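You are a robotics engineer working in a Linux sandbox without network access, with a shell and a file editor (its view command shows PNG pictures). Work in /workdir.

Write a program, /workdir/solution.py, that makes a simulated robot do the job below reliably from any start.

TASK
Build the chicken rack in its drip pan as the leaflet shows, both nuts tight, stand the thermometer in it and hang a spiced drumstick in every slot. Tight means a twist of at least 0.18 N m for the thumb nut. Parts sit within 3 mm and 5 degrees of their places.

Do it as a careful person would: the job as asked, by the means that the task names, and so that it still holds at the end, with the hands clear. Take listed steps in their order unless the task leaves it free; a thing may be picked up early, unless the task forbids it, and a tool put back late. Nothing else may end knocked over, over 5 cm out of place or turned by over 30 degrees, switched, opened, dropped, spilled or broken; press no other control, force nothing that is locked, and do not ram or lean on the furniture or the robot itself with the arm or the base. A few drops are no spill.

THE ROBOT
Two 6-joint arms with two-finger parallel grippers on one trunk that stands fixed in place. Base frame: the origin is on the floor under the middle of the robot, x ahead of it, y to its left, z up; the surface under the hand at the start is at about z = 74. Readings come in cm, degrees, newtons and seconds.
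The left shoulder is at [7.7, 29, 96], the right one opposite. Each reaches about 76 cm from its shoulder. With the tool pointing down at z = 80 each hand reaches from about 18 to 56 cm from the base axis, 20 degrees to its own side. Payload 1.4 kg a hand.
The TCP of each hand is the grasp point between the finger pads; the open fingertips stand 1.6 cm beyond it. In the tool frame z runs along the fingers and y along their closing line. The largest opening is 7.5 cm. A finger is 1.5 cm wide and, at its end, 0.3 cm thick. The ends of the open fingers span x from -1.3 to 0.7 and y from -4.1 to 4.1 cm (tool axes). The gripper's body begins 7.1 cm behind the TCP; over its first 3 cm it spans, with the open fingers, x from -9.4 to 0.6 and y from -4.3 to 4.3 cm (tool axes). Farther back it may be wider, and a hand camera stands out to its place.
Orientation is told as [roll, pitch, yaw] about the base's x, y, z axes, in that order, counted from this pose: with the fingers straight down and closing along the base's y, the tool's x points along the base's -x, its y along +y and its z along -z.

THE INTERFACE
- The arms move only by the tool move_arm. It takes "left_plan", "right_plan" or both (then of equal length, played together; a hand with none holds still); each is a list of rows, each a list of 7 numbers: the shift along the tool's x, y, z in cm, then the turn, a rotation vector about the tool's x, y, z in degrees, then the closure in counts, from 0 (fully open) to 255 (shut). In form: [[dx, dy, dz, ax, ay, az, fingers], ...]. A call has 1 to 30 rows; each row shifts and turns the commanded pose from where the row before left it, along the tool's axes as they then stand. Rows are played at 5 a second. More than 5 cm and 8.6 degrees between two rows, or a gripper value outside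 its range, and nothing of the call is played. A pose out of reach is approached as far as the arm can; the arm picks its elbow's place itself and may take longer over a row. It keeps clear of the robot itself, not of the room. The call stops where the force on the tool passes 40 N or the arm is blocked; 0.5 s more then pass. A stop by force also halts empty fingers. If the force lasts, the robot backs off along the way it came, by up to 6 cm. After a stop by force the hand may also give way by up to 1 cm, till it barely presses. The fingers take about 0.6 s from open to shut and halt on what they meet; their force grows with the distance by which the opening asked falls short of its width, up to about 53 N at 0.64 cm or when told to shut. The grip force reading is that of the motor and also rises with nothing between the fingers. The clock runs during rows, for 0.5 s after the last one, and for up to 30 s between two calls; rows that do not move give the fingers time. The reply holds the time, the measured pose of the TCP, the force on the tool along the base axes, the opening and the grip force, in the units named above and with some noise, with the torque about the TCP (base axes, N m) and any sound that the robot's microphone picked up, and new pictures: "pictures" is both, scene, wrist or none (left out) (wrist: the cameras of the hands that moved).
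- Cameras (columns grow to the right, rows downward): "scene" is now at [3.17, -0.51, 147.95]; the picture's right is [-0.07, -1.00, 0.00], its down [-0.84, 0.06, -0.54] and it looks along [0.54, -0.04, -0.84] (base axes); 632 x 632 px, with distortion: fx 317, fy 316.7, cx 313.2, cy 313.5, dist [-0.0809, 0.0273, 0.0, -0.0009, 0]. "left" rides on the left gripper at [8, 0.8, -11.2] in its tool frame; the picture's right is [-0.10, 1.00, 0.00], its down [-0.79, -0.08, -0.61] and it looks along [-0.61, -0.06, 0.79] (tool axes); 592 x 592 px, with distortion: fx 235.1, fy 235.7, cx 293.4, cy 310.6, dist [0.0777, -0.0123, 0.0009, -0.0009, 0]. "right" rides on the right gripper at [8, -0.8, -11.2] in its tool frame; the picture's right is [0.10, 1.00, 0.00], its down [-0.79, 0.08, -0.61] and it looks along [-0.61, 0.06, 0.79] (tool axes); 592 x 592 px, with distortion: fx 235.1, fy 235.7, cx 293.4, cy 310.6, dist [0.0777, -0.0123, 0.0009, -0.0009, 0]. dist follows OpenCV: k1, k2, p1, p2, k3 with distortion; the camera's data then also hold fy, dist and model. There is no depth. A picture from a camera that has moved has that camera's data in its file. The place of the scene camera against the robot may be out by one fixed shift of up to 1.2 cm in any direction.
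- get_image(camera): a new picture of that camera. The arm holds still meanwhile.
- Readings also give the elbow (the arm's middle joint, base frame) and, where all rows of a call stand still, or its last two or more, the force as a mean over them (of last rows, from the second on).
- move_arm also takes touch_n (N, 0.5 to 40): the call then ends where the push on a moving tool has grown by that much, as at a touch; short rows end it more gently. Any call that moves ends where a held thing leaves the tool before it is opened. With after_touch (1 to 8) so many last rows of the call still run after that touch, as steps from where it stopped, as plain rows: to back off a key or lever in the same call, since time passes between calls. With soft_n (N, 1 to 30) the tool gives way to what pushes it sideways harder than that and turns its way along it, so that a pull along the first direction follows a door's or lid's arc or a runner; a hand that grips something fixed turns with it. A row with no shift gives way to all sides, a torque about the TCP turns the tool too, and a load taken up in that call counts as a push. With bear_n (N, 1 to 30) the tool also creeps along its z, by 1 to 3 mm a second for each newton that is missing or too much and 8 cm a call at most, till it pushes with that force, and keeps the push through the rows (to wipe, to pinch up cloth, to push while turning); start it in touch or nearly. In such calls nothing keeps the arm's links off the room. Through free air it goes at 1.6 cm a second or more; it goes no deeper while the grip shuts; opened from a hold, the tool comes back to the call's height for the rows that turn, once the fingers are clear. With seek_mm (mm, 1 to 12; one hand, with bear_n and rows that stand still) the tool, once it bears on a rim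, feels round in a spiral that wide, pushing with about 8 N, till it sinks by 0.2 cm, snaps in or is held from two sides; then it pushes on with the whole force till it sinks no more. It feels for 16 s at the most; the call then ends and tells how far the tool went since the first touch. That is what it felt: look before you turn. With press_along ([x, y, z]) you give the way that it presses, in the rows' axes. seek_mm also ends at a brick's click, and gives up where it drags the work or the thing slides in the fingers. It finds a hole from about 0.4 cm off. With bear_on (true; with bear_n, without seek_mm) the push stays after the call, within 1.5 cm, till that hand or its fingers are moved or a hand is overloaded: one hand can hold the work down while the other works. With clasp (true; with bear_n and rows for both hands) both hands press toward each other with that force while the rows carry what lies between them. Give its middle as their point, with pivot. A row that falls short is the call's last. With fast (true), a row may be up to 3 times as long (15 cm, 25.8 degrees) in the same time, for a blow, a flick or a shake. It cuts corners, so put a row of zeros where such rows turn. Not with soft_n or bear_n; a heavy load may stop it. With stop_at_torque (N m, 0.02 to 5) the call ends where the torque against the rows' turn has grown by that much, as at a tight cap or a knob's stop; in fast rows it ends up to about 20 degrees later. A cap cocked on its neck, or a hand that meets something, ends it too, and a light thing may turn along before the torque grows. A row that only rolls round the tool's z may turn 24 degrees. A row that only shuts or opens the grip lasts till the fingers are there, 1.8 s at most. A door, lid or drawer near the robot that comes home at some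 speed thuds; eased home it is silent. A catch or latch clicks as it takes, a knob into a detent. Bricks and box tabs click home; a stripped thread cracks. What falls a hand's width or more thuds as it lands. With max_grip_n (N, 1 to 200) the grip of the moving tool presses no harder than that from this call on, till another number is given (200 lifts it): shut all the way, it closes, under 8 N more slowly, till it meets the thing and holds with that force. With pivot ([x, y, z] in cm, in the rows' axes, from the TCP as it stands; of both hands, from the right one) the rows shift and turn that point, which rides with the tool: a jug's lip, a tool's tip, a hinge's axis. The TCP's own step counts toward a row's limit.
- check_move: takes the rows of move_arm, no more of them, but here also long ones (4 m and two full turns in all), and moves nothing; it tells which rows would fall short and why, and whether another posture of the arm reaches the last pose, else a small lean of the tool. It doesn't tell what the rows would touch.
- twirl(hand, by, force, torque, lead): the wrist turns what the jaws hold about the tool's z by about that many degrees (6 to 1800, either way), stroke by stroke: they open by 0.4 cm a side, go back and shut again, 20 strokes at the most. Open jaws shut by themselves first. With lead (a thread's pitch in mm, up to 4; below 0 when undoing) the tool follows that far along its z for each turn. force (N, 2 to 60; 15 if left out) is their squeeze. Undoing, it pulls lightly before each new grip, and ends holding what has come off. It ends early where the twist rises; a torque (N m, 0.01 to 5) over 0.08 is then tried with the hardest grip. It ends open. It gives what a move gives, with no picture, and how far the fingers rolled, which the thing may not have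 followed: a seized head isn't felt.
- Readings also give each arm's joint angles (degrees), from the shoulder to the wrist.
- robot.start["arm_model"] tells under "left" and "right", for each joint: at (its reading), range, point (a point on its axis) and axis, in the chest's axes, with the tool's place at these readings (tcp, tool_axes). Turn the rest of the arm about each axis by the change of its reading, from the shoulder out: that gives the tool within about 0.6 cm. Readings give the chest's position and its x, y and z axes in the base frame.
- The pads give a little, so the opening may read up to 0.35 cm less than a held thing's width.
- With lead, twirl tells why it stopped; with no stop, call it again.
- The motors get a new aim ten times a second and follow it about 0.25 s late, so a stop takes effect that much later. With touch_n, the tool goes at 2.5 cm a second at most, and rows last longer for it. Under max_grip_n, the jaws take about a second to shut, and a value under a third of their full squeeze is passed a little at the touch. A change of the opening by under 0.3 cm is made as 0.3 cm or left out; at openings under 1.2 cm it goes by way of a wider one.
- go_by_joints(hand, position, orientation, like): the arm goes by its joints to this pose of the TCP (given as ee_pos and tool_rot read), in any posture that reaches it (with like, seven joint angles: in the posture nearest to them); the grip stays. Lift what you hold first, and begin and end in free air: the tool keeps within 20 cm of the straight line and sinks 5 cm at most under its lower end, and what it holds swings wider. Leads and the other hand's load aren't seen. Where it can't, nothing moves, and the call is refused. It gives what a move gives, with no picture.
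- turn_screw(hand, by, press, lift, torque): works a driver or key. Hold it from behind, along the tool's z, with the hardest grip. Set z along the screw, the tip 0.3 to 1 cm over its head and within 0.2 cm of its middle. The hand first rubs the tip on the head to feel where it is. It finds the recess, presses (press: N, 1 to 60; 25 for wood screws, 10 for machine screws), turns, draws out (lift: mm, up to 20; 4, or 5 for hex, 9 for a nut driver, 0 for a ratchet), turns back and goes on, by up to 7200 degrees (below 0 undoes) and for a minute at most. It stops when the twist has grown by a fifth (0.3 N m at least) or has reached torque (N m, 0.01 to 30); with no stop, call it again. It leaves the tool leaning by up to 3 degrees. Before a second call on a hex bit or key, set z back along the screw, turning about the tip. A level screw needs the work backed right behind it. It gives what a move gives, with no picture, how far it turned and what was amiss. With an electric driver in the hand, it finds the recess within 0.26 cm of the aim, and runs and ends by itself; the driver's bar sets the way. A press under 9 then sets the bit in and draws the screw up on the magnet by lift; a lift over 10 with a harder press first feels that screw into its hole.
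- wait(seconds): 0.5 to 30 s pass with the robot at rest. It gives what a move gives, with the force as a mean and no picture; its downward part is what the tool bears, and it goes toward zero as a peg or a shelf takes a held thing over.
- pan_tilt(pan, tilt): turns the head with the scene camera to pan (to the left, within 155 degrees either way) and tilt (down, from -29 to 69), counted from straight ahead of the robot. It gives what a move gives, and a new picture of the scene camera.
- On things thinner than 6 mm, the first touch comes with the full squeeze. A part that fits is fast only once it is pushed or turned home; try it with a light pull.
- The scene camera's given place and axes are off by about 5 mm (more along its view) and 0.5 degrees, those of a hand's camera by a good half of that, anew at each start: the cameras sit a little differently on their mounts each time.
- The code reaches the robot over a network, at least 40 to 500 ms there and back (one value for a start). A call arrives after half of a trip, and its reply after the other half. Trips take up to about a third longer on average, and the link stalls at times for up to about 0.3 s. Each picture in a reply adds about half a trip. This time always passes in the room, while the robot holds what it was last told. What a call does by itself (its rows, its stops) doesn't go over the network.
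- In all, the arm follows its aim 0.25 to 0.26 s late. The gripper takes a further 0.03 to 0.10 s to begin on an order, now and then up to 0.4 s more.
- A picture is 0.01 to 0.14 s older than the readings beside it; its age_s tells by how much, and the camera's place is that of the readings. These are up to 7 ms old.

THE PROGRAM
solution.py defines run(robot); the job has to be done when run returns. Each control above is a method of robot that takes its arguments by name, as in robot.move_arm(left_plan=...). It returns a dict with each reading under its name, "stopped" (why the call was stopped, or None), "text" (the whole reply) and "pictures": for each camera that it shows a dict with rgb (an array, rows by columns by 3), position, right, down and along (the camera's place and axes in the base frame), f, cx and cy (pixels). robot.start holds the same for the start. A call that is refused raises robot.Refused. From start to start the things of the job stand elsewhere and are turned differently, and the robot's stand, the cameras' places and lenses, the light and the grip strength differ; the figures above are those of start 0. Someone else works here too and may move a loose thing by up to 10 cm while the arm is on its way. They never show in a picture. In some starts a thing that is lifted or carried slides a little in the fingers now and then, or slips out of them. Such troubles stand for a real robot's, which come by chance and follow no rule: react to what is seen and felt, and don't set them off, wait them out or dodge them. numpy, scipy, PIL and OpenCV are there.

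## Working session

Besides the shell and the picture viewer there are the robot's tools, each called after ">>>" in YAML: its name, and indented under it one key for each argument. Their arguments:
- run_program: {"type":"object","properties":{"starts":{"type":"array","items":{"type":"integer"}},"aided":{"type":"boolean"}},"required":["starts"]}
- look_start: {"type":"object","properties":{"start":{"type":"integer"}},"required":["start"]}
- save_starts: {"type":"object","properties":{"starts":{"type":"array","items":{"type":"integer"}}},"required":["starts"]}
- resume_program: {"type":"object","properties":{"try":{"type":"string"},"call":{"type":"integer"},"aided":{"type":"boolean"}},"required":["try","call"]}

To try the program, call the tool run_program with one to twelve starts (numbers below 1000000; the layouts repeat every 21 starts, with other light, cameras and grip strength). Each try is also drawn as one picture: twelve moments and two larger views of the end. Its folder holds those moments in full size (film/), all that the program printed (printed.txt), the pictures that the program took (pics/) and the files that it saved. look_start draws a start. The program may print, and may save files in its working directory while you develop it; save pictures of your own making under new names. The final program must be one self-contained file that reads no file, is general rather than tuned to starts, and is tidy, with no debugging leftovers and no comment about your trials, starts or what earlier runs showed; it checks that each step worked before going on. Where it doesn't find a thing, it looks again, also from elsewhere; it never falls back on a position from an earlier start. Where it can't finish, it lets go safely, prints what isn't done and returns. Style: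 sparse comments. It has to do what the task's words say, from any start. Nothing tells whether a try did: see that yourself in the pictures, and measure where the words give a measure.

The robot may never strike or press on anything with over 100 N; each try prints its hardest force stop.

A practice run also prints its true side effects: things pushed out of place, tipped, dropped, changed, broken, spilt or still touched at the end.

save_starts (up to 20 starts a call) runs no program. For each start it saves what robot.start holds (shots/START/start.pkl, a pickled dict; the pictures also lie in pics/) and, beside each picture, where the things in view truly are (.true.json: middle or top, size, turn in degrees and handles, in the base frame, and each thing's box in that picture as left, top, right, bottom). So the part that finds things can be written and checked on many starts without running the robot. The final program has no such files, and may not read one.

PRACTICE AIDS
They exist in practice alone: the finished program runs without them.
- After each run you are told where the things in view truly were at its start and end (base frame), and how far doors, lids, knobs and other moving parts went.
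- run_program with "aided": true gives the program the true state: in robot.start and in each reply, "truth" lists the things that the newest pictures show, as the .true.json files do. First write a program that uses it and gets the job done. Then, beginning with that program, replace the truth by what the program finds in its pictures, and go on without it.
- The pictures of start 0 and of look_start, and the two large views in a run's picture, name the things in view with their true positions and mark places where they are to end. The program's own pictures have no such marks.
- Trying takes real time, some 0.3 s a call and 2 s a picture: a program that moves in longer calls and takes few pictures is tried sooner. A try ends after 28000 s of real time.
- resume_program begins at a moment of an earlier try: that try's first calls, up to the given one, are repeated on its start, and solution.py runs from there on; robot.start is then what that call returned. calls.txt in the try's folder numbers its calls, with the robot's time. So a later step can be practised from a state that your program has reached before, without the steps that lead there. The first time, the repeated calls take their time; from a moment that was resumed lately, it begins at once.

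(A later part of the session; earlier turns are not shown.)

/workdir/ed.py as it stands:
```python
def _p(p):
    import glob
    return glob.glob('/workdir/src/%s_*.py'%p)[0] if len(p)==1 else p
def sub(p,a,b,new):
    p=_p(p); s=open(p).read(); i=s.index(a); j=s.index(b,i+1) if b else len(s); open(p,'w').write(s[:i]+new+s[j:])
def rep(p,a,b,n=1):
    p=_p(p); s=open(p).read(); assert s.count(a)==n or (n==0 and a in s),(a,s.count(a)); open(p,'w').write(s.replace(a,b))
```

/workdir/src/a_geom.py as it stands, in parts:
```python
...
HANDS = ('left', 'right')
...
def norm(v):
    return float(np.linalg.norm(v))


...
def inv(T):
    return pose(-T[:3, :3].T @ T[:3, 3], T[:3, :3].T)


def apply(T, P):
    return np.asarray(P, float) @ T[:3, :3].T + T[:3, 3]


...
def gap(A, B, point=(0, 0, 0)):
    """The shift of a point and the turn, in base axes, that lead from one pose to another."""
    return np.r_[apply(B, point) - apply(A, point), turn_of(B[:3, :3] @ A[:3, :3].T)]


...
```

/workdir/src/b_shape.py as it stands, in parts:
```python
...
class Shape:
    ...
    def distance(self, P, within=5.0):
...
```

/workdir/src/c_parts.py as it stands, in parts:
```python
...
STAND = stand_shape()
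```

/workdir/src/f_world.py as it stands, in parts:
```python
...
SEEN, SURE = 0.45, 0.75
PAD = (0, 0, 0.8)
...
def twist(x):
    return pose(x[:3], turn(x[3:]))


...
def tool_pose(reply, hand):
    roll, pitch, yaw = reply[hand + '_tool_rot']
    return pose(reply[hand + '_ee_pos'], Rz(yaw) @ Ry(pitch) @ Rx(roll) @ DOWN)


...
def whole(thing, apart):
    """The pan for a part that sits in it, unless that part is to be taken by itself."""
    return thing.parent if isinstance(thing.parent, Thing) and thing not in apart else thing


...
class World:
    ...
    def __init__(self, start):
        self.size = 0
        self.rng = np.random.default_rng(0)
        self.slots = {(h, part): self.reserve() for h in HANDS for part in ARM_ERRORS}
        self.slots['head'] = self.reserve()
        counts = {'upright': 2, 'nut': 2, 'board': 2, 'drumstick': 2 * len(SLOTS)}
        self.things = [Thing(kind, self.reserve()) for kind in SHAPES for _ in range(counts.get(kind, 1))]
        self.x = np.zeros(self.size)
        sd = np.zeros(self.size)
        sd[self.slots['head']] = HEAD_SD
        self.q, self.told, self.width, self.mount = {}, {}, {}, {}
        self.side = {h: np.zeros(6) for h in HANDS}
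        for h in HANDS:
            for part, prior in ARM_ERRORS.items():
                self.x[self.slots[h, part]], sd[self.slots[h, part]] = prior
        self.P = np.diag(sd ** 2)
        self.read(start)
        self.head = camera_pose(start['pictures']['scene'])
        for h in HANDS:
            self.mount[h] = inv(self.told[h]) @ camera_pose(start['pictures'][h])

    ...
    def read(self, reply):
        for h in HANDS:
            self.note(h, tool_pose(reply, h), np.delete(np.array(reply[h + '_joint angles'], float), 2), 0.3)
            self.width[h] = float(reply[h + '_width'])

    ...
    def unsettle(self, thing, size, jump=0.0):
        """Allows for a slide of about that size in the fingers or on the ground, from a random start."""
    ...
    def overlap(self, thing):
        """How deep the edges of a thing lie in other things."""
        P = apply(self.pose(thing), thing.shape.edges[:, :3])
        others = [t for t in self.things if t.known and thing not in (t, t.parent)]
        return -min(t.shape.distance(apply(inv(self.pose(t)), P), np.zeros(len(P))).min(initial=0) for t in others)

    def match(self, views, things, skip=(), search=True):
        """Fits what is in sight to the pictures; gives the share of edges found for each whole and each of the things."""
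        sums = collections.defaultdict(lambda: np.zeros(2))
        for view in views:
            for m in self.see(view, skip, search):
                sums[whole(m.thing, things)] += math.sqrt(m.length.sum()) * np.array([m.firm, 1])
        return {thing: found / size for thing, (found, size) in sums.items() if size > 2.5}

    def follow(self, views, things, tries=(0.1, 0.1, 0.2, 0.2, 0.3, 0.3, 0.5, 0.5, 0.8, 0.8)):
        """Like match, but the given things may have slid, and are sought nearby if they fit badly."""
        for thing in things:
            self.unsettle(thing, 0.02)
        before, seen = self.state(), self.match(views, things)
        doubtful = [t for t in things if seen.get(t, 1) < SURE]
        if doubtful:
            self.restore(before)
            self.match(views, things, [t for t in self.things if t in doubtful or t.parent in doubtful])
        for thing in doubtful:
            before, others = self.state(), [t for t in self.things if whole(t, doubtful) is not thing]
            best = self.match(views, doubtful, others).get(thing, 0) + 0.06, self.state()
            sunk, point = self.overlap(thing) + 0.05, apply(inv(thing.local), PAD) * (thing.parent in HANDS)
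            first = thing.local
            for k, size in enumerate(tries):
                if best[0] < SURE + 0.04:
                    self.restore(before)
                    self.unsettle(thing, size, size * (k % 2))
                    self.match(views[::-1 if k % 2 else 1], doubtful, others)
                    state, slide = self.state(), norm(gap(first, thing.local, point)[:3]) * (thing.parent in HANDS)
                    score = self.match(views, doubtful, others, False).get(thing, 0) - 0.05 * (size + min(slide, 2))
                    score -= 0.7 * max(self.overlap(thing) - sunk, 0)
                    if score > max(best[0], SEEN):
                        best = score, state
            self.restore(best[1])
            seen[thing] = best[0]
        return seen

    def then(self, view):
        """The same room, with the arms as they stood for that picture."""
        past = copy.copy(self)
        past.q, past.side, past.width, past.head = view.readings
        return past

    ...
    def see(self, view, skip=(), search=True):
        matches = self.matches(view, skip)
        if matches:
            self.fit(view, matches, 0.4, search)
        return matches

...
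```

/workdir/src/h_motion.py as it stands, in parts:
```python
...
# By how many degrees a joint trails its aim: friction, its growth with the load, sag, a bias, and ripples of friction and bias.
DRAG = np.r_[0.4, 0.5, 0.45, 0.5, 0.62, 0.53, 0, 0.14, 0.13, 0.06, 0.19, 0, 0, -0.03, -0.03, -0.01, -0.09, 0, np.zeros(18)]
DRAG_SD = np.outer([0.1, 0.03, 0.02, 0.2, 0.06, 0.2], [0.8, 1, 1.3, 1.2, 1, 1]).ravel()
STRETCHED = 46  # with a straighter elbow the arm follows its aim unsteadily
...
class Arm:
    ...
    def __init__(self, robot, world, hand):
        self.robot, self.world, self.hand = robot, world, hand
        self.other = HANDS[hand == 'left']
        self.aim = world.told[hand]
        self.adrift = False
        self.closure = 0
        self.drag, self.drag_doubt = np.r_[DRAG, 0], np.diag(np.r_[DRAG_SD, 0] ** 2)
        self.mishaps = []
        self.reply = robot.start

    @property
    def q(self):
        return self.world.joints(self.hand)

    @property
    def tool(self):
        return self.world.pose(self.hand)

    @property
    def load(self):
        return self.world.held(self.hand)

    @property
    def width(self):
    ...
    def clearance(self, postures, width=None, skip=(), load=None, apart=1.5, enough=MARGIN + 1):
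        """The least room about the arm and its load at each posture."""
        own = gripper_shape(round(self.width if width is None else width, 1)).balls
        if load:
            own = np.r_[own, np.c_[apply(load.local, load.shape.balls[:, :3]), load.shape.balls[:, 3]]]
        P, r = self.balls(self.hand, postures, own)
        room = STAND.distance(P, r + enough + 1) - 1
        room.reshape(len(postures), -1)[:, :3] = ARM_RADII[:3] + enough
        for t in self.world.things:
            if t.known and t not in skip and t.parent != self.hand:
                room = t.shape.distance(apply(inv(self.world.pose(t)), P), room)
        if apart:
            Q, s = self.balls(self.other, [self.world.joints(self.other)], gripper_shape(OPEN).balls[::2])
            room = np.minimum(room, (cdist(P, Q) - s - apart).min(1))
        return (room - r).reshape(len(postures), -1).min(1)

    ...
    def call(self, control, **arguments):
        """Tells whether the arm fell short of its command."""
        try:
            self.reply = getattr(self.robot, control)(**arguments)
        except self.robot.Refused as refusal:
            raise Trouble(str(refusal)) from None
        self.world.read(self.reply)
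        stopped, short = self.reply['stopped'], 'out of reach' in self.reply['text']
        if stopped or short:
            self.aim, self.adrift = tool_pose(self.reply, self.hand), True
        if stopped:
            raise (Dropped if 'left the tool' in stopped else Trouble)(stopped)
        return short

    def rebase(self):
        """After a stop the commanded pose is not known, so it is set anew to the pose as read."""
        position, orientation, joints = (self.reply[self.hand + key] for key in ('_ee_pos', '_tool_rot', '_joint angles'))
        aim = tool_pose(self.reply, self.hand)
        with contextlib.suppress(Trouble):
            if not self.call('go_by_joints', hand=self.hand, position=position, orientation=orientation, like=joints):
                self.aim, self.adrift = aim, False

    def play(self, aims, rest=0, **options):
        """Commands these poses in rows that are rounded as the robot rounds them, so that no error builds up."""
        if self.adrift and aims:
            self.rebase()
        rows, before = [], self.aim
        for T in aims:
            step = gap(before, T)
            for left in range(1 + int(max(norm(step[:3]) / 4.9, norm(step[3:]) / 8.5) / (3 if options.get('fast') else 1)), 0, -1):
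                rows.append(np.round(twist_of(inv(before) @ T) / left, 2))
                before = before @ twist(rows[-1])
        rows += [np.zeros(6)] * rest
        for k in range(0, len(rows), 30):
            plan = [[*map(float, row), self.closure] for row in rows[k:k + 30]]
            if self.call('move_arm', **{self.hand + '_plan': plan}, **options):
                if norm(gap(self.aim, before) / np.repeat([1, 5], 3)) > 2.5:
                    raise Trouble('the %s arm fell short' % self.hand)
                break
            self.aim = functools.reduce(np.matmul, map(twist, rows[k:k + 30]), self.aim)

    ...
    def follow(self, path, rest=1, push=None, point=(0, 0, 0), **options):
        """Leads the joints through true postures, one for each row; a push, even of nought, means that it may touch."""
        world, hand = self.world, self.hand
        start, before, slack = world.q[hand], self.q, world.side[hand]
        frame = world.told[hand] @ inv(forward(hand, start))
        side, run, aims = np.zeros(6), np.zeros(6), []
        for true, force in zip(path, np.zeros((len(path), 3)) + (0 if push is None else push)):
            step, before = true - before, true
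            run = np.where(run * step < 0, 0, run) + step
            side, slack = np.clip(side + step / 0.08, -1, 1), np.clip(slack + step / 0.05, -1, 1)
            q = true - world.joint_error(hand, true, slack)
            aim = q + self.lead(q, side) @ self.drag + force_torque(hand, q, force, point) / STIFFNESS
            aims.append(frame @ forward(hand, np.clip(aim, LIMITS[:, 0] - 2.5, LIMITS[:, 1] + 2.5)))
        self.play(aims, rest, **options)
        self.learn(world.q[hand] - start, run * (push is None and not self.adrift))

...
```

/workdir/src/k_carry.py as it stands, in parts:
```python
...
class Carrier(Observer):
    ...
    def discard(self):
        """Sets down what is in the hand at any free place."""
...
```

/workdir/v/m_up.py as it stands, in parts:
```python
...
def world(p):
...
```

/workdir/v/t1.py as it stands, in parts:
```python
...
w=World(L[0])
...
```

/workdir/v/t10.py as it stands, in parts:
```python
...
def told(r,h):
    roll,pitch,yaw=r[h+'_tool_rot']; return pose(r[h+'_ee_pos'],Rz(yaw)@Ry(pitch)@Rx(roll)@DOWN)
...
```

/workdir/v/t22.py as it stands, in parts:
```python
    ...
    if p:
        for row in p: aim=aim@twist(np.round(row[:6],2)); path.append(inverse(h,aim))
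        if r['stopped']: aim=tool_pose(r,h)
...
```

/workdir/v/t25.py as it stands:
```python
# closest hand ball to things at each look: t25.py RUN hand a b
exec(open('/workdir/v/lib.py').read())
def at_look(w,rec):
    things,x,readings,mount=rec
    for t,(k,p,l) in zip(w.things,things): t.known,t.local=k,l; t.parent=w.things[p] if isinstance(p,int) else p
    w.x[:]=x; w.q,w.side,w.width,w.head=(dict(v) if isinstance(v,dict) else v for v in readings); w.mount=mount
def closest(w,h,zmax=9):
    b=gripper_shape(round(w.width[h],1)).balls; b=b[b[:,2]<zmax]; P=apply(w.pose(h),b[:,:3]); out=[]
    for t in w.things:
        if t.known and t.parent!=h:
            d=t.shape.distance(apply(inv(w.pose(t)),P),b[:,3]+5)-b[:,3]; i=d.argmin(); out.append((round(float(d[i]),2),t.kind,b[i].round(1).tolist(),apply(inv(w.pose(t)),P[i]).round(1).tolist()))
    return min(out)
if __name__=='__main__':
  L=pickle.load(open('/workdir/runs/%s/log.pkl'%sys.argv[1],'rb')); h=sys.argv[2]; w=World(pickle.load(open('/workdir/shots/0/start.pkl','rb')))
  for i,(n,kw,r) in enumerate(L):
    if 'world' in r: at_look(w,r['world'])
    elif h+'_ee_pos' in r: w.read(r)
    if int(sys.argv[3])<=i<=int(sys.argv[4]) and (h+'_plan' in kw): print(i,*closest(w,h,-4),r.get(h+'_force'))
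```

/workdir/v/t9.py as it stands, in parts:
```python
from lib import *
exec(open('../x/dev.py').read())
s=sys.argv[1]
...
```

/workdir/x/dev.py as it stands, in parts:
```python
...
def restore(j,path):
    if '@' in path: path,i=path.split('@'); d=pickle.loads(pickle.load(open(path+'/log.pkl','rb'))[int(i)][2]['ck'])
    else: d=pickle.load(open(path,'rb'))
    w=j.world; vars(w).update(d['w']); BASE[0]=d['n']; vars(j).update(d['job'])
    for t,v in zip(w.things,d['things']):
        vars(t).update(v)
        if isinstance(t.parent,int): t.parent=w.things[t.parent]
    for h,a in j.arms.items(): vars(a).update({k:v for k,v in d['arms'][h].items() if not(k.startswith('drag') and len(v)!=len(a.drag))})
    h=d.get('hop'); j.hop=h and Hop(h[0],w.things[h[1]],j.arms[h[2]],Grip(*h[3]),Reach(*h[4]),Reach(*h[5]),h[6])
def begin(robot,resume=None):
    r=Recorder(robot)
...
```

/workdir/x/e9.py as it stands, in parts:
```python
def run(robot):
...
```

```bash
cd /workdir; cat v/t26.py v/t27.py
```

```text
# draw the other hand's balls on a picture: t26.py RUN call hand
exec(open('/workdir/v/show.py').read().split("if __name__")[0])
ims=[]
for n,kw,r in load_log(sys.argv[1],lambda n:str(n) in sys.argv[3:]):
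    for p in (r.get('pictures') or {}).values():
        if str(p['n']) in sys.argv[3:]:
            w,v=world_at(r); h=sys.argv[2]; im=np.clip(v.rgb[...,::-1],0,255).astype(np.uint8).copy(); C=inv(w.camera(v.camera)[0])
            b=gripper_shape(round(w.width[h],1)).balls; P=apply(C@w.pose(h),b[:,:3])
            for q,u,rr in zip(P,v.project(P),b[:,3]):
                if q[2]>1 and rr>1: cv2.circle(im,tuple(u.round().astype(int).tolist()),int(rr*v.f[0]/q[2]),(0,255,0),1)
            ims.append(im[::-1,::-1])
sheet(ims,2)
# collect sliding data for the drag model
exec(open('/workdir/v/t25.py').read().split("if __name__")[0])
rows=[]
for d in sorted(glob.glob('/workdir/runs/029*/log.pkl')):
  L=pickle.load(open(d,'rb'))
  for h in HANDS:
    aim=tool_pose(L[0][2],h); q0=inverse(h,aim); a0=q0
    for i,(n,kw,r) in enumerate(L):
        p=kw.get(h+'_plan')
        if n=='go_by_joints' and kw['hand']==h: aim=tool_pose({h+'_ee_pos':kw['position'],h+'_tool_rot':kw['orientation']},h)
        if p:
            A=[inverse(h,aim)]
            for row in p: aim=aim@twist(np.array(row[:6])); A.append(inverse(h,aim))
            if r['stopped']: aim=tool_pose(r,h)
            q=inverse(h,tool_pose(r,h)); A=np.array(A); D=np.diff(A,axis=0); run=np.zeros(6)
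            for s in D: run=np.where(run*s<-1e-4,0,run)+s
            rest=int(not np.abs(p[-1][:6]).any())
            rows.append((int(d.split('start')[1].split('/')[0]),i,h=='right',rest,*q,*(A[-1]-q),*(q-q0),*run,*(weight_torque(h,q)/STIFFNESS),p[-1][6]==255,len(p),abs(D).max(),bool(kw.get('fast')))); q0=q
np.save('/tmp/D.npy',np.array(rows))
```

```bash
cd /workdir; python - <<'EOF'
exec(open('ed.py').read())
rep('v/t27.py','twist(np.array(row[:6]))','twist(np.round(row[:6],2))'); rep('v/t27.py',"'/workdir/runs/029*/log.pkl'))","'/workdir/runs/029*/log.pkl')+glob.glob('/workdir/runs/030*/log.pkl'))")
rep('v/t27.py',"        p=kw.get(h+'_plan')\n","        p=kw.get(h+'_plan')\n        if r.get('stopped') or 'out of reach' in r.get('text',''): break\n")
EOF
v/py v/t27.py; cat > v/t37.py <<'EOF'
exec(open('/workdir/v/lib.py').read())
D=np.load('/tmp/D.npy'); q,e,mv,run,own=(D[:,4+6*k:10+6*k] for k in range(5)); shut=D[:,34]>0; still=D[:,36]<1e-6
for a,b in zip([24,35,40,45,50,55,60,70,90],[35,40,45,50,55,60,70,90,150]):
    m=(q[:,2]>=a)&(q[:,2]<b); s=m&still; print(a,m.sum(),'mean',e[m&~shut,1:4].mean(0),'sd',e[m&~shut,1:4].std(0),'still',s.sum(),np.sqrt((mv[s,1:4]**2).mean(0)) if s.any() else '')
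ok=(abs(mv)>.6)&(mv*run>0)&(abs(run)>.6)&~shut[:,None]&(q[:,2:3]>36)
def ev(sd,L1,L2,c,r,show=False):
    S=np.outer([0.8,1,1.3,1.2,1,1],sd)**2; x0=DRAG.reshape(6,6).T; out=np.full(e.shape,np.nan); I=np.eye(6); key=None; ends=[]
    for i in range(len(D)):
        if key!=(D[i,0],D[i,2]):
            if key: ends.append(x)
            key=(D[i,0],D[i,2]); x=x0.copy(); P=S[:,:,None]*I
        k=np.ones((6,6)); k[:,4:]=np.exp(-abs(mv[i])/L1-abs(mv[i]).max()/L2-c*(run[i]!=0))[:,None]
        x=x*k; P=P*k[:,:,None]*k[:,None]+((1-k*k)*S)[:,:,None]*I
        s=np.sign(run[i]); H=np.c_[s,s*abs(own[i]),own[i],np.ones(6),s,np.ones(6)]*ok[i][:,None]
        res=e[i]-(H*x).sum(1); out[i,ok[i]]=res[ok[i]]; G=np.einsum('nij,nj->ni',P,H); K=G/((G*H).sum(1)+r*r)[:,None]
        x=x+K*np.clip(res,-.9,.9)[:,None]; P=P-K[:,:,None]*G[:,None]
    m=D[:,3]==1; v=np.sqrt(np.nanmean(np.clip(out[m],-1,1)**2,0))
    if show: print(np.mean(ends,0).T[:4],'\n',np.std(ends,0).T[:4]); print([ (a,np.sqrt(np.nanmean(out[m&(q[:,2]>a)&(q[:,2]<a+8)]**2,0))[1:4]) for a in (36,44,52,60,80)])
    return v
b=[.1,.03,.02,.2,.06,.2]; print(ev(b,25,80,.1,.15,True))
for sd,*p in (([.1,.03,.02,.1,.06,.1],25,80,.1,.15),([.1,.03,.02,.1,.06,.05],25,80,.1,.15),([.1,.03,.02,.1,.1,.1],25,80,.1,.15),([.1,.03,.02,.1,.06,.1],10,40,.1,.15),([.1,.03,.02,.1,.06,.1],25,80,.03,.15),([.1,.03,.02,.1,.0,.0],25,80,.03,.15)): print(sd,p,ev(sd,*p))
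EOF
v/py v/t37.py
```

```text
24 362 mean [-0.05  0.12  0.02] sd [1.04 1.21 1.46] still 27 [0.46 1.3  0.89]
35 348 mean [ 0.48 -0.41  0.33] sd [1.12 1.14 1.19] still 68 [0.26 0.62 0.57]
40 274 mean [ 0.58 -0.29 -0.01] sd [1.28 0.94 1.09] still 38 [0.34 0.68 0.81]
45 1008 mean [ 0.7  -0.67  0.47] sd [1.37 1.04 1.28] still 226 [0.47 1.   1.07]
50 609 mean [ 0.38 -0.67  0.19] sd [1.4  0.93 1.07] still 99 [0.24 0.48 0.5 ]
55 798 mean [ 0.14 -0.45  0.11] sd [1.57 0.94 0.9 ] still 92 [0.2  0.38 0.42]
60 1634 mean [-0.15 -0.21 -0.22] sd [1.38 0.91 1.13] still 220 [0.17 0.33 0.44]
70 2903 mean [-0.13 -0.2  -0.06] sd [1.24 0.85 0.76] still 275 [0.2  0.26 0.27]
90 5511 mean [-0.11  0.01 -0.16] sd [1.   0.8  0.81] still 738 [0.17 0.23 0.26]
[[ 0.38  0.43  0.42  0.58  0.65  0.76]
 [ 0.    0.14  0.14  0.08  0.19  0.  ]
 [ 0.   -0.02 -0.03 -0.01 -0.09 -0.  ]
 [-0.   -0.02 -0.07 -0.01  0.01 -0.04]] 
 [[0.05 0.05 0.05 0.06 0.07 0.1 ]
 [0.   0.01 0.01 0.02 0.01 0.  ]
 [0.   0.01 0.01 0.01 0.01 0.  ]
 [0.03 0.06 0.06 0.06 0.05 0.08]]
[(36, array([0.74, 0.91, 0.73])), (44, array([0.88, 0.78, 1.01])), (52, array([0.72, 0.62, 0.48])), (60, array([0.25, 0.46, 0.42])), (80, array([0.2 , 0.31, 0.34]))]
[0.11 0.24 0.4  0.36 0.27 0.34]
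[0.1, 0.03, 0.02, 0.1, 0.06, 0.1] [25, 80, 0.1, 0.15] [0.11 0.23 0.39 0.35 0.26 0.34]
[0.1, 0.03, 0.02, 0.1, 0.06, 0.05] [25, 80, 0.1, 0.15] [0.1  0.23 0.39 0.35 0.26 0.33]
[0.1, 0.03, 0.02, 0.1, 0.1, 0.1] [25, 80, 0.1, 0.15] [0.11 0.23 0.39 0.35 0.26 0.33]
[0.1, 0.03, 0.02, 0.1, 0.06, 0.1] [10, 40, 0.1, 0.15] [0.1  0.23 0.39 0.35 0.26 0.33]
[0.1, 0.03, 0.02, 0.1, 0.06, 0.1] [25, 80, 0.03, 0.15] [0.11 0.23 0.39 0.35 0.26 0.34]
[0.1, 0.03, 0.02, 0.1, 0.0, 0.0] [25, 80, 0.03, 0.15] [0.1  0.23 0.39 0.35 0.26 0.33]
```

```bash
cd /workdir; cat > /tmp/e6.py <<'EOF'
exec(open('ed.py').read())
rep('h','np.r_[0.4, 0.5, 0.45, 0.5, 0.62, 0.53, 0, 0.14, 0.13, 0.06, 0.19, 0, 0, -0.03,','np.r_[0.38, 0.44, 0.42, 0.57, 0.65, 0.74, 0, 0.14, 0.14, 0.08, 0.19, 0, 0, -0.02,')
rep('h','[0.1, 0.03, 0.02, 0.2, 0.06, 0.2], [0.8, 1, 1.3, 1.2, 1, 1]','[0.08, 0.02, 0.015, 0.08, 0.07, 0.09], [0.8, 1, 1.3, 1.2, 1, 1.2]')
rep('h','''        self.aim = world.told[hand]
        self.adrift = False
''','''        world.aim[hand] = world.told[hand]
''')
rep('h','''            self.aim, self.adrift = tool_pose(self.reply, self.hand), True
''','''            self.world.adrift = set(HANDS)
            self.world.aim.update({h: tool_pose(self.reply, h) for h in (HANDS if stopped else [self.hand])})
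''')
rep('h','''                self.aim, self.adrift = aim, False
''','''                self.world.aim[self.hand] = aim
                self.world.adrift.discard(self.hand)
''')
rep('h','            self.aim = functools.reduce','            self.world.aim[self.hand] = functools.reduce')
rep('h','if self.adrift and aims:','if self.hand in self.world.adrift and aims:')
rep('h','not self.adrift))','hand not in world.adrift))')
rep('h','''    @property
    def tool(self):''','''    @property
    def aim(self):
        return self.world.aim[self.hand]

    @property
    def tool(self):''')
rep('h','''        world.aim[hand] = world.told[hand]
''','')
rep('f','''        self.read(start)
''','''        self.read(start)
        self.aim, self.adrift = dict(self.told), set()
''')
rep('h','room = STAND.distance(P, r + enough + 1) - 1\n','''room = STAND.distance(P, r + enough + 1)
        room = np.maximum(room - 1, np.minimum(room, r + 0.55))
''')
rep('x/dev.py',"    for h,a in j.arms.items(): vars(a).update({k:v for k,v in d['arms'][h].items() if not(k.startswith('drag') and len(v)!=len(a.drag))})\n","    for h,a in j.arms.items(): vars(a).update({k:v for k,v in d['arms'][h].items() if not(k.startswith('drag') and len(v)!=len(a.drag))})\n    if 'aim' not in d['w']: w.aim={h:d['arms'][h]['aim'] for h in HANDS}; w.adrift=set(HANDS)\n")
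sub('f','    def match(self, views','    def then(self, view)','''    def match(self, views, things, skip=(), search=True):
        """Fits what is in sight to the pictures; gives, for each whole and each of the things, the edges found and sought."""
        sums = collections.defaultdict(lambda: np.zeros(2))
        for view in views:
            for m in self.then(view).see(view, skip, search):
                sums[whole(m.thing, things)] += math.sqrt(m.length.sum()) * np.array([m.firm, 1])
        return sums

    def follow(self, views, things, tries=(0.1, 0.1, 0.2, 0.2, 0.3, 0.3, 0.5, 0.5, 0.8, 0.8)):
        """Gives the share of edges found for what is in sight; the given things are sought nearby if they fit badly."""
        for thing in things:
            self.unsettle(thing, 0.02)
        before = self.state()
        seen = {t: found / sought for t, (found, sought) in self.match(views, things).items() if sought > 2.5}
        doubtful = [t for t in things if seen.get(t, 1) < SURE]
        if doubtful:
            self.restore(before)
            self.match(views, things, [t for t in self.things if t in doubtful or t.parent in doubtful])
        for thing in doubtful:
            before, first, others = self.state(), thing.local, [t for t in self.things if whole(t, doubtful) is not thing]
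            found, shown = self.match(views, doubtful, others)[thing] + [0, 1e-9]
            best, sunk = (found / shown + 0.06, self.state()), self.overlap(thing) + 0.05
            for k, size in enumerate(tries):
                if best[0] < SURE + 0.04:
                    self.restore(before)
                    self.unsettle(thing, size, size * (k % 2))
                    self.match(views[::-1 if k % 2 else 1], doubtful, others)
                    state, slide = self.state(), norm(gap(first, thing.local, apply(inv(first), PAD))[:3])
                    found, sought = self.match(views, doubtful, others, False)[thing]
                    score = (found + 0.2 * max(shown - sought, 0)) / max(shown, sought, 2.5)
                    score -= 0.05 * (size + min(slide, 2) * (thing.parent in HANDS)) + 0.7 * max(self.overlap(thing) - sunk, 0)
                    if score > max(best[0], SEEN):
                        best = score, state
            self.restore(best[1])
            seen[thing] = best[0]
        return seen

''')
EOF
python /tmp/e6.py; grep -n "def cylinder" -A12 src/b_shape.py;  grep -n "def ring" -A8 src/b_shape.py; v/py v/t30.py 030_start6:359; for s in 16:805:812 32:643:650 35:786:793 22:619:627; do IFS=: read a b c <<< $s; awk -v b=$b -v c=$c '$1>=b && $1<=c' runs/030_start$a/dbg.txt | cut -c1-200 | tail -5; grep PLAN runs/030_start$a/dbg.txt | awk -v b=$b '$1<b' | tail -1; done
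```

```text
79:    def cylinder(self, r, z0, z1, look, shows=FACE):
80-        self.ring(0, r, z1, 1, 1, look, shows)
81-        self.ring(0, r, z0, 1, -1, look, shows)
82-        self.lathe([(r, z) for z in np.linspace(z0, z1, 2 + round((z1 - z0) / 0.3))], look)
83-        self.round_solid([(r, z0), (r, z1)])
84-
85-    def beads(self, a, b, count, r):
86-        self.balls = np.vstack([self.balls, np.c_[np.linspace(a, b, count), np.full(count, r)]])
87-
88-    def outline(self, eye):
89-        """Edge points that face the eye: place, piece of edge, outward direction, look."""
90-        E = self.edges
91-        ray = unit(eye - E[:, :3])
63:    def ring(self, x, r, z, out, up, look, shows=FACE):
64-        n = max(14, round(6.3 * r / self.step))
65-        u = circle(n)
66-        rest = np.tile(np.r_[up * Z, look, shows], (n, 1))
67-        self.edges = np.vstack([self.edges, np.c_[x * X + r * u + z * Z, np.cross(Z, u) * 6.3 * r / n, out * u, rest]])
68-
69-    def lathe(self, profile, look):
70-        """A smooth surface about the z axis, from (radius, z) pairs with z rising."""
71-        p = np.asarray(profile, float)
359 see rl inn 0.10 0.05 bl8 d65879 | pa 0.86 moved 0.01/0.0 | nu 0.87 moved 1.28/11.9 [-0.97 -0.43  0.07]
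     now | pa 0.86 moved 0.01/0.0 | nu 0.78 moved 0.02/0.1 0.8s
 808 see rl inn 0.08 0.10  d89 | pa 0.83 moved 0.01/0.1 | dr 0.78 moved 0.09/1.2 [ 0.04 -0.15 -0.02]
 811 see lr inn 0.17 0.04 bl9 d999 | pa 0.78 moved 0.01/0.0 | dr 0.76 moved 0.03/0.4 [ 0.09 -0.15  0.05]
 811 TROUBLE that is beyond the reach of the left arm ['hang_drumstick2415', 'glide1498']
 784 PLAN drumstick 2s left w 2.25 3.9 at [53. 19. 77.] q [-3. 71. 61. 53. 50. 85.] to [49.  1. 91.] q [ 23.  40.  78.  29.  42. -48.] cost 1.2 1.1 2.4
 645 see lr inn 0.05 0.04 bl9 d5786 | pa 0.84 moved 0.01/0.0 | dr 0.95 moved 0.21/1.1 [ 0.04 -0.01 -0.01]
 648 see rl inn 1.00 0.10 bl6 d88465 | pa 0.91 moved 0.01/0.0 | dr 0.65 moved 0.62/0.5 [0.27 0.16 1.2 ]
 649 TROUBLE that is beyond the reach of the right arm ['hang_drumstick2415', 'glide1498']
 623 PLAN drumstick 2s right w 2.25 3.9 at [ 34. -28.  77.] q [-22.  47. 113.  43.  56.  55.] to [53. -5. 91.] q [ 15.  48.  64.  47.  37. -62.] cost 1.1 1.1 2.3
 788 see lr inn 0.12 0.07  d999 | pa 0.83 moved 0.01/0.0 | dr 0.91 moved 0.07/0.5 [-0.01 -0.09  0.05]
 789   in [ 0.05 -0.09  0.92 -0.09 -0.08 -0.  ] [-0.5  1.  -0.8]
 792 TROUBLE that is beyond the reach of the left arm ['hang_drumstick2427', 'let_go1956', 'glide1498']
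 792 STEP drumstick 7 1508.6 1518.5
 792 PLAN drumstick 3s left w 2.25 3.9 at [47.  2. 91.] q [34. 32. 83. 34. 95.  9.] to [48.  3. 92.] q [ 28.  42.  64.  58.  62. -58.] cost 1.6 1.2 2.8
 763 PLAN drumstick 1s left w 2.25 3.9 at [48. 23. 77.] q [-10.  58.  87.  44.  51.  78.] to [48.  3. 91.] q [ 20.  34.  87.  32.  39. -56.] cost 1.2 1.1 2.3
 621 see r inn 0.06  d573 | pa 0.87 moved 0.02/0.0 | dr 0.98 moved 0.01/0.1 [-0.01 -0.12  0.06]
 623 see r inn 0.14  d5754 | pa 0.83 moved 0.01/0.0 | dr 0.98 moved 0.01/0.1 [-0.03 -0.11  0.1 ]
 625 settle [-0.23 -0.12 -0.04] [ 0.32 -0.03 -0.05] [-0.02 -0.02 -0.08]
 626   in [-0.36 -1.46  0.68 -0.89  2.83 -2.1 ] [-3.5 -5.7  4.4]
 626 TROUBLE the drumstick did not go into its slot ['hang_drumstick2424']
 603 PLAN drumstick 1s right w 2.25 3.9 at [ 44. -31.  77.] q [-21.  58.  86.  55.  55.  59.] to [53. -9. 91.] q [ 11.  46.  66.  53.  36. -70.] cost 1.1 1.1 2.3
```

```bash
cd /workdir && ls && wc -l src/* x/dev.py x/full.py && cat mk.sh && cat ed.py && cat x/dev.py x/full.py
```

```text
ed.py
mk.sh
old
pics
runs
shots
solution.py
src
start0
v
x
    92 src/a_geom.py
   144 src/b_shape.py
   173 src/c_parts.py
   117 src/d_arm.py
   115 src/e_vision.py
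   468 src/f_world.py
   173 src/g_find.py
   278 src/h_motion.py
   118 src/i_grasp.py
   155 src/j_look.py
   226 src/k_carry.py
   439 src/l_job.py
   109 x/dev.py
     7 x/full.py
  2614 total
#!/bin/bash
# mk.sh [extra files]: builds solution.py from src/[a-z]_*.py plus optional experiment files
cd /workdir; cat src/[a-z]_*.py "$@" > solution.py; python -c "import ast;ast.parse(open('/workdir/solution.py').read())"
def _p(p):
    import glob
    return glob.glob('/workdir/src/%s_*.py'%p)[0] if len(p)==1 else p
def sub(p,a,b,new):
    p=_p(p); s=open(p).read(); i=s.index(a); j=s.index(b,i+1) if b else len(s); open(p,'w').write(s[:i]+new+s[j:])
def rep(p,a,b,n=1):
    p=_p(p); s=open(p).read(); assert s.count(a)==n or (n==0 and a in s),(a,s.count(a)); open(p,'w').write(s.replace(a,b))

# ---- development aids
import pickle, time, traceback
np.set_printoptions(precision=2, suppress=True, linewidth=190)
KIND={'drip pan':'pan','rack upright':'upright','cross brace':'brace','slotted rail':'rail','oven thermometer':'thermometer','spiced drumstick':'drumstick','thumb nut':'nut'}
MID={'pan':1,'upright':8.2,'brace':0,'rail':1,'thermometer':0,'drumstick':0,'nut':.9}
def true_pose(t):
    k=KIND[t['name']]
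    R=Rz(t['yaw'])@Rx(t['tilt']) if k in('drumstick','thermometer') else Rz(t['yaw']+90)
    return k,pose(np.array(t['centre'])-R[:,2]*MID[k],R)
class Recorder:
    def __init__(s, robot):
        s.robot=robot; s.Refused=robot.Refused; s.start=robot.start; s.log=[('start',{},s.pack(robot.start))]
    def pack(s,r):
        r=dict(r)
        if r.get('pictures'): r['pictures']={c:{**p,'rgb':BASE[0]+len(getattr(s,'log')) if 'log' in vars(s) else None} for c,p in r['pictures'].items()}
        return r
    def __getattr__(s,name):
        def f(**kw):
            r=getattr(s.robot,name)(**kw); s.log.append((name,kw,s.pack(r))); s.last=r; return r
        return f
    def save(s): pickle.dump(s.log,open('log.pkl','wb'))
def room18(w,truth):
    for t in truth:
        k,T=true_pose(t); w.put(next(a for a in w.all(k) if not a.known),T,lying(.04,.3))
    w.put(w.one('leaflet'),pose((59.96,-11.95,74),Rz(3.03)),lying(.3,.5)); w.put(w.one('block'),pose((50,-41,74)),lying(.1,.5))
    w.put(w.all('board')[0],pose((40.5,-25.65,74),Rz(1)),lying(.3,.5)); w.put(w.all('board')[1],pose((38.4,18.4,74),Rz(-2.7)),lying(.3,.5)); w.put(w.one('table'),pose((53,-3,74)),lying(.5,.2))
LOG=open('dbg.txt','w'); REC=[]
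def say(*a):
    print('%4d'%(len(REC[0].log)-1+BASE[0] if REC else 0),*a,file=LOG,flush=True)
def off(w,t,truth):
    T=w.pose(t); c=[U for k,U in map(true_pose,[a for a in truth or [] if a['name'] in KIND]) if k==t.kind and norm(U[:3,3]-T[:3,3])<5]
    if not c: return None
    m=[0,0,MID[t.kind]]; return min((apply(T,m)-apply(U,m) for U in c),key=norm)
def report(w,truth):
    for t in w.things:
        if t.kind!='drumstick' or not t.known: say('  ',t.kind,t.known and (w.pose(t)[:3,3],round(heading(w.pose(t)[:,0])),off(w,t,truth)))
def instrument(j,r):
    REC.append(r); w=j.world; look=j.look
    def look2(cameras,*things,**k):
        pre=snapshot(j); A=[w.pose(h) for h in cameras if h!='scene']; L=[t.local for t in things]; t0=time.time(); s=look(cameras,*things,**k); t0=time.time()-t0
        say('see',''.join(c[0] for c in cameras),'inn',*['%.2f'%norm(gap(a,w.pose(h))[:3]) for a,h in zip(A,[c for c in cameras if c!='scene'])],' '.join('%s%d'%(t.kind[:2],min(9,v*10)) for t,v in s.items() if t.kind not in('drumstick','board','leaflet') and t not in things),'d'+''.join('%d'%min(9,v*10) for t,v in s.items() if t.kind=='drumstick' and t not in things),
            *['| %s %.2f moved %.2f/%.1f'%(t.kind[:2],s.get(t,-1),norm(gap(l,t.local)[:3]),norm(gap(l,t.local)[3:])) for t,l in zip(things,L)],*[off(w,t,r.last.get('truth'))-off(w,j.pan,r.last.get('truth')) for t in things if t is not j.pan and off(w,t,r.last.get('truth')) is not None and off(w,j.pan,r.last.get('truth')) is not None])
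        for i,view in zip(range(-len(cameras),0),list(j.views)[-len(cameras):]):
            r.log[i][2]['world']=([(t.known,t.parent if not isinstance(t.parent,Thing) else w.things.index(t.parent),t.local) for t in w.things],w.x.copy(),view.readings,w.mount)
        if any(s.get(t,1)<.7 or norm(gap(l,t.local)[:3])>.3 for t,l in zip(things,L)): r.log[-1][2]['pre']=pre
        return s
    j.look=look2
    plan=j.plan
    def plan2(things,way):
        t0=time.time(); hop=plan(things,way); thing=hop.thing; T=w.pose(thing)@hop.take.spin@hop.grip.pose; U=hop.way[-1]@hop.give.spin@hop.grip.pose
        say('PLAN' if hop.way is way else 'DETOUR',thing.kind,'%.0fs'%(time.time()-t0),hop.arm.hand,'w',hop.grip.width,'%.1f'%hop.take.opening,'at',T[:3,3].round(),'q',hop.arm.solve(T).round(),'to',U[:3,3].round(),'q',hop.arm.solve(U).round(),'cost %.1f %.1f %.1f'%(hop.take.cost,hop.give.cost,hop.cost)); return hop
    j.plan=plan2
    for a in j.arms.values():
        def wrap_(a=a,jaws=a.jaws,call=a.call):
            def jaws2(*x,**k): jaws(*x,**k); x[0]==0 and LOUD[0]<50 and say('jaws',x,a.width,a.reply[a.hand+'_grasp_force'])
            def call2(*x,**k):
                try: return call(*x,**k)
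                except Trouble as e: x[0]!="move_arm" and say("REFUSED",e); raise
                finally:
                    extra=[l for l in a.reply['text'].split('\n') if not l.startswith(('left_','right_','time','chest','head','left joints','right joints','stops so far'))]
                    if extra: say('TEXT',extra)
            def settle2(goal,point=(0,0,0),*x,settle=a.settle,**k):
                n=len(r.log); f=a.follow; L=[gap(goal,a.tool,point)]
                def f2(*y,**z): f(*y,**z); L.append(gap(goal,a.tool,point))
                a.follow=f2
                try: return settle(goal,point,*x,**k)
                finally:
                    del a.follow; len(L)>LOUD[0] and say("settle",*[l[:3] for l in L])
            a.jaws=jaws2; a.call=call2; a.settle=settle2
        wrap_()
    global find
    f0=find
    def find2(w,views,thing,*a,**k):
        t0=time.time(); f=f0(w,views,thing,*a,**k); g=[]
        for s,T in f:
            if all(norm(T[:3,3]-U[:3,3])>4 for _,U in g): g.append((s,T))
        say('find',thing.kind,'%.0fs'%(time.time()-t0),' '.join('%.2f(%.0f,%.0f)'%(s,T[0,3],T[1,3]) for s,T in g[:len(w.all(thing.kind))+2][-4:])); return f
    find=find2
def stare(j,arm,point,way,near,far=None,spread=12):
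    w=j.world; n=6000; rng=w.rng; d=unit(unit(way)+rng.normal(size=(n,3))*math.radians(spread)); x=unit(np.cross(rng.normal(size=(n,3)),d))
    C=np.tile(np.eye(4),(n,1,1)); C[:,:3,:3]=np.stack([x,np.cross(d,x),d],-1)@Rx(rng.uniform(-40,-5,n)); r=rng.uniform(near,far or near+3,n); C[:,:3,3]=point-d*r[:,None]
    Q=arm.solve(C@inv(w.mount[arm.hand])); ok=spare(Q).min(1)>2; Q,d,r=Q[ok],d[ok],r[ok]; ok=arm.clearance(Q,load=arm.load)>1.2; Q,d,r=Q[ok],d[ok],r[ok]
    arm.travel(Q[np.argmin(strain(Q)+20*(1-d@unit(way))+4*r/near)])
def snapshot(j):
    w=j.world; n=len(REC[0].log)-1+BASE[0]; idx=lambda p:w.things.index(p) if isinstance(p,Thing) else p
    return pickle.dumps(dict(n=n,things=[{**{k:v for k,v in vars(t).items() if k!='shape'},'parent':idx(t.parent)} for t in w.things],
           w={k:v for k,v in vars(w).items() if k not in('things','see')},arms={h:{k:({x:y for x,y in v.items() if x!='pictures'} if k=='reply' else v) for k,v in vars(a).items() if k not in('robot','world') and not callable(v)} for h,a in j.arms.items()},
           job={k:v for k,v in vars(j).items() if isinstance(v,(int,float,np.ndarray,str))},hop=j.hop and (j.hop.cost,idx(j.hop.thing),j.hop.arm.hand,tuple(j.hop.grip),tuple(j.hop.take),tuple(j.hop.give),j.hop.way)))
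def checkpoint(j,name):
    n=len(REC[0].log)-1+BASE[0]; open('ck%d.pkl'%n,'wb').write(snapshot(j))
BASE=[0]; LOUD=[2]
def restore(j,path):
    if '@' in path: path,i=path.split('@'); d=pickle.loads(pickle.load(open(path+'/log.pkl','rb'))[int(i)][2]['ck'])
    else: d=pickle.load(open(path,'rb'))
    w=j.world; vars(w).update(d['w']); BASE[0]=d['n']; vars(j).update(d['job'])
    for t,v in zip(w.things,d['things']):
        vars(t).update(v)
        if isinstance(t.parent,int): t.parent=w.things[t.parent]
    for h,a in j.arms.items(): vars(a).update({k:v for k,v in d['arms'][h].items() if not(k.startswith('drag') and len(v)!=len(a.drag))})
    if 'aim' not in d['w']: w.aim={h:d['arms'][h]['aim'] for h in HANDS}; w.adrift=set(HANDS)
    h=d.get('hop'); j.hop=h and Hop(h[0],w.things[h[1]],j.arms[h[2]],Grip(*h[3]),Reach(*h[4]),Reach(*h[5]),h[6])
def begin(robot,resume=None):
    r=Recorder(robot)
    if resume:
        s=pickle.load(open('/workdir/shots/0/start.pkl','rb')); r.start={**s,**{k:v for k,v in robot.start.items() if k!='pictures'}}
    j=Job(r)
    if resume: restore(j,'/workdir/runs/'+resume)
    instrument(j,r); return r,j

def run(robot):
    r, j = begin(robot); t0=time.time()
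    try: j.work()
    except Exception: say(traceback.format_exc()); print(traceback.format_exc()[-100:])
    say('END',list(j.open_steps()),'sim',j.arms['right'].reply['time'],'wall',time.time()-t0); print('open:',len(j.open_steps()))
    r.save()
```

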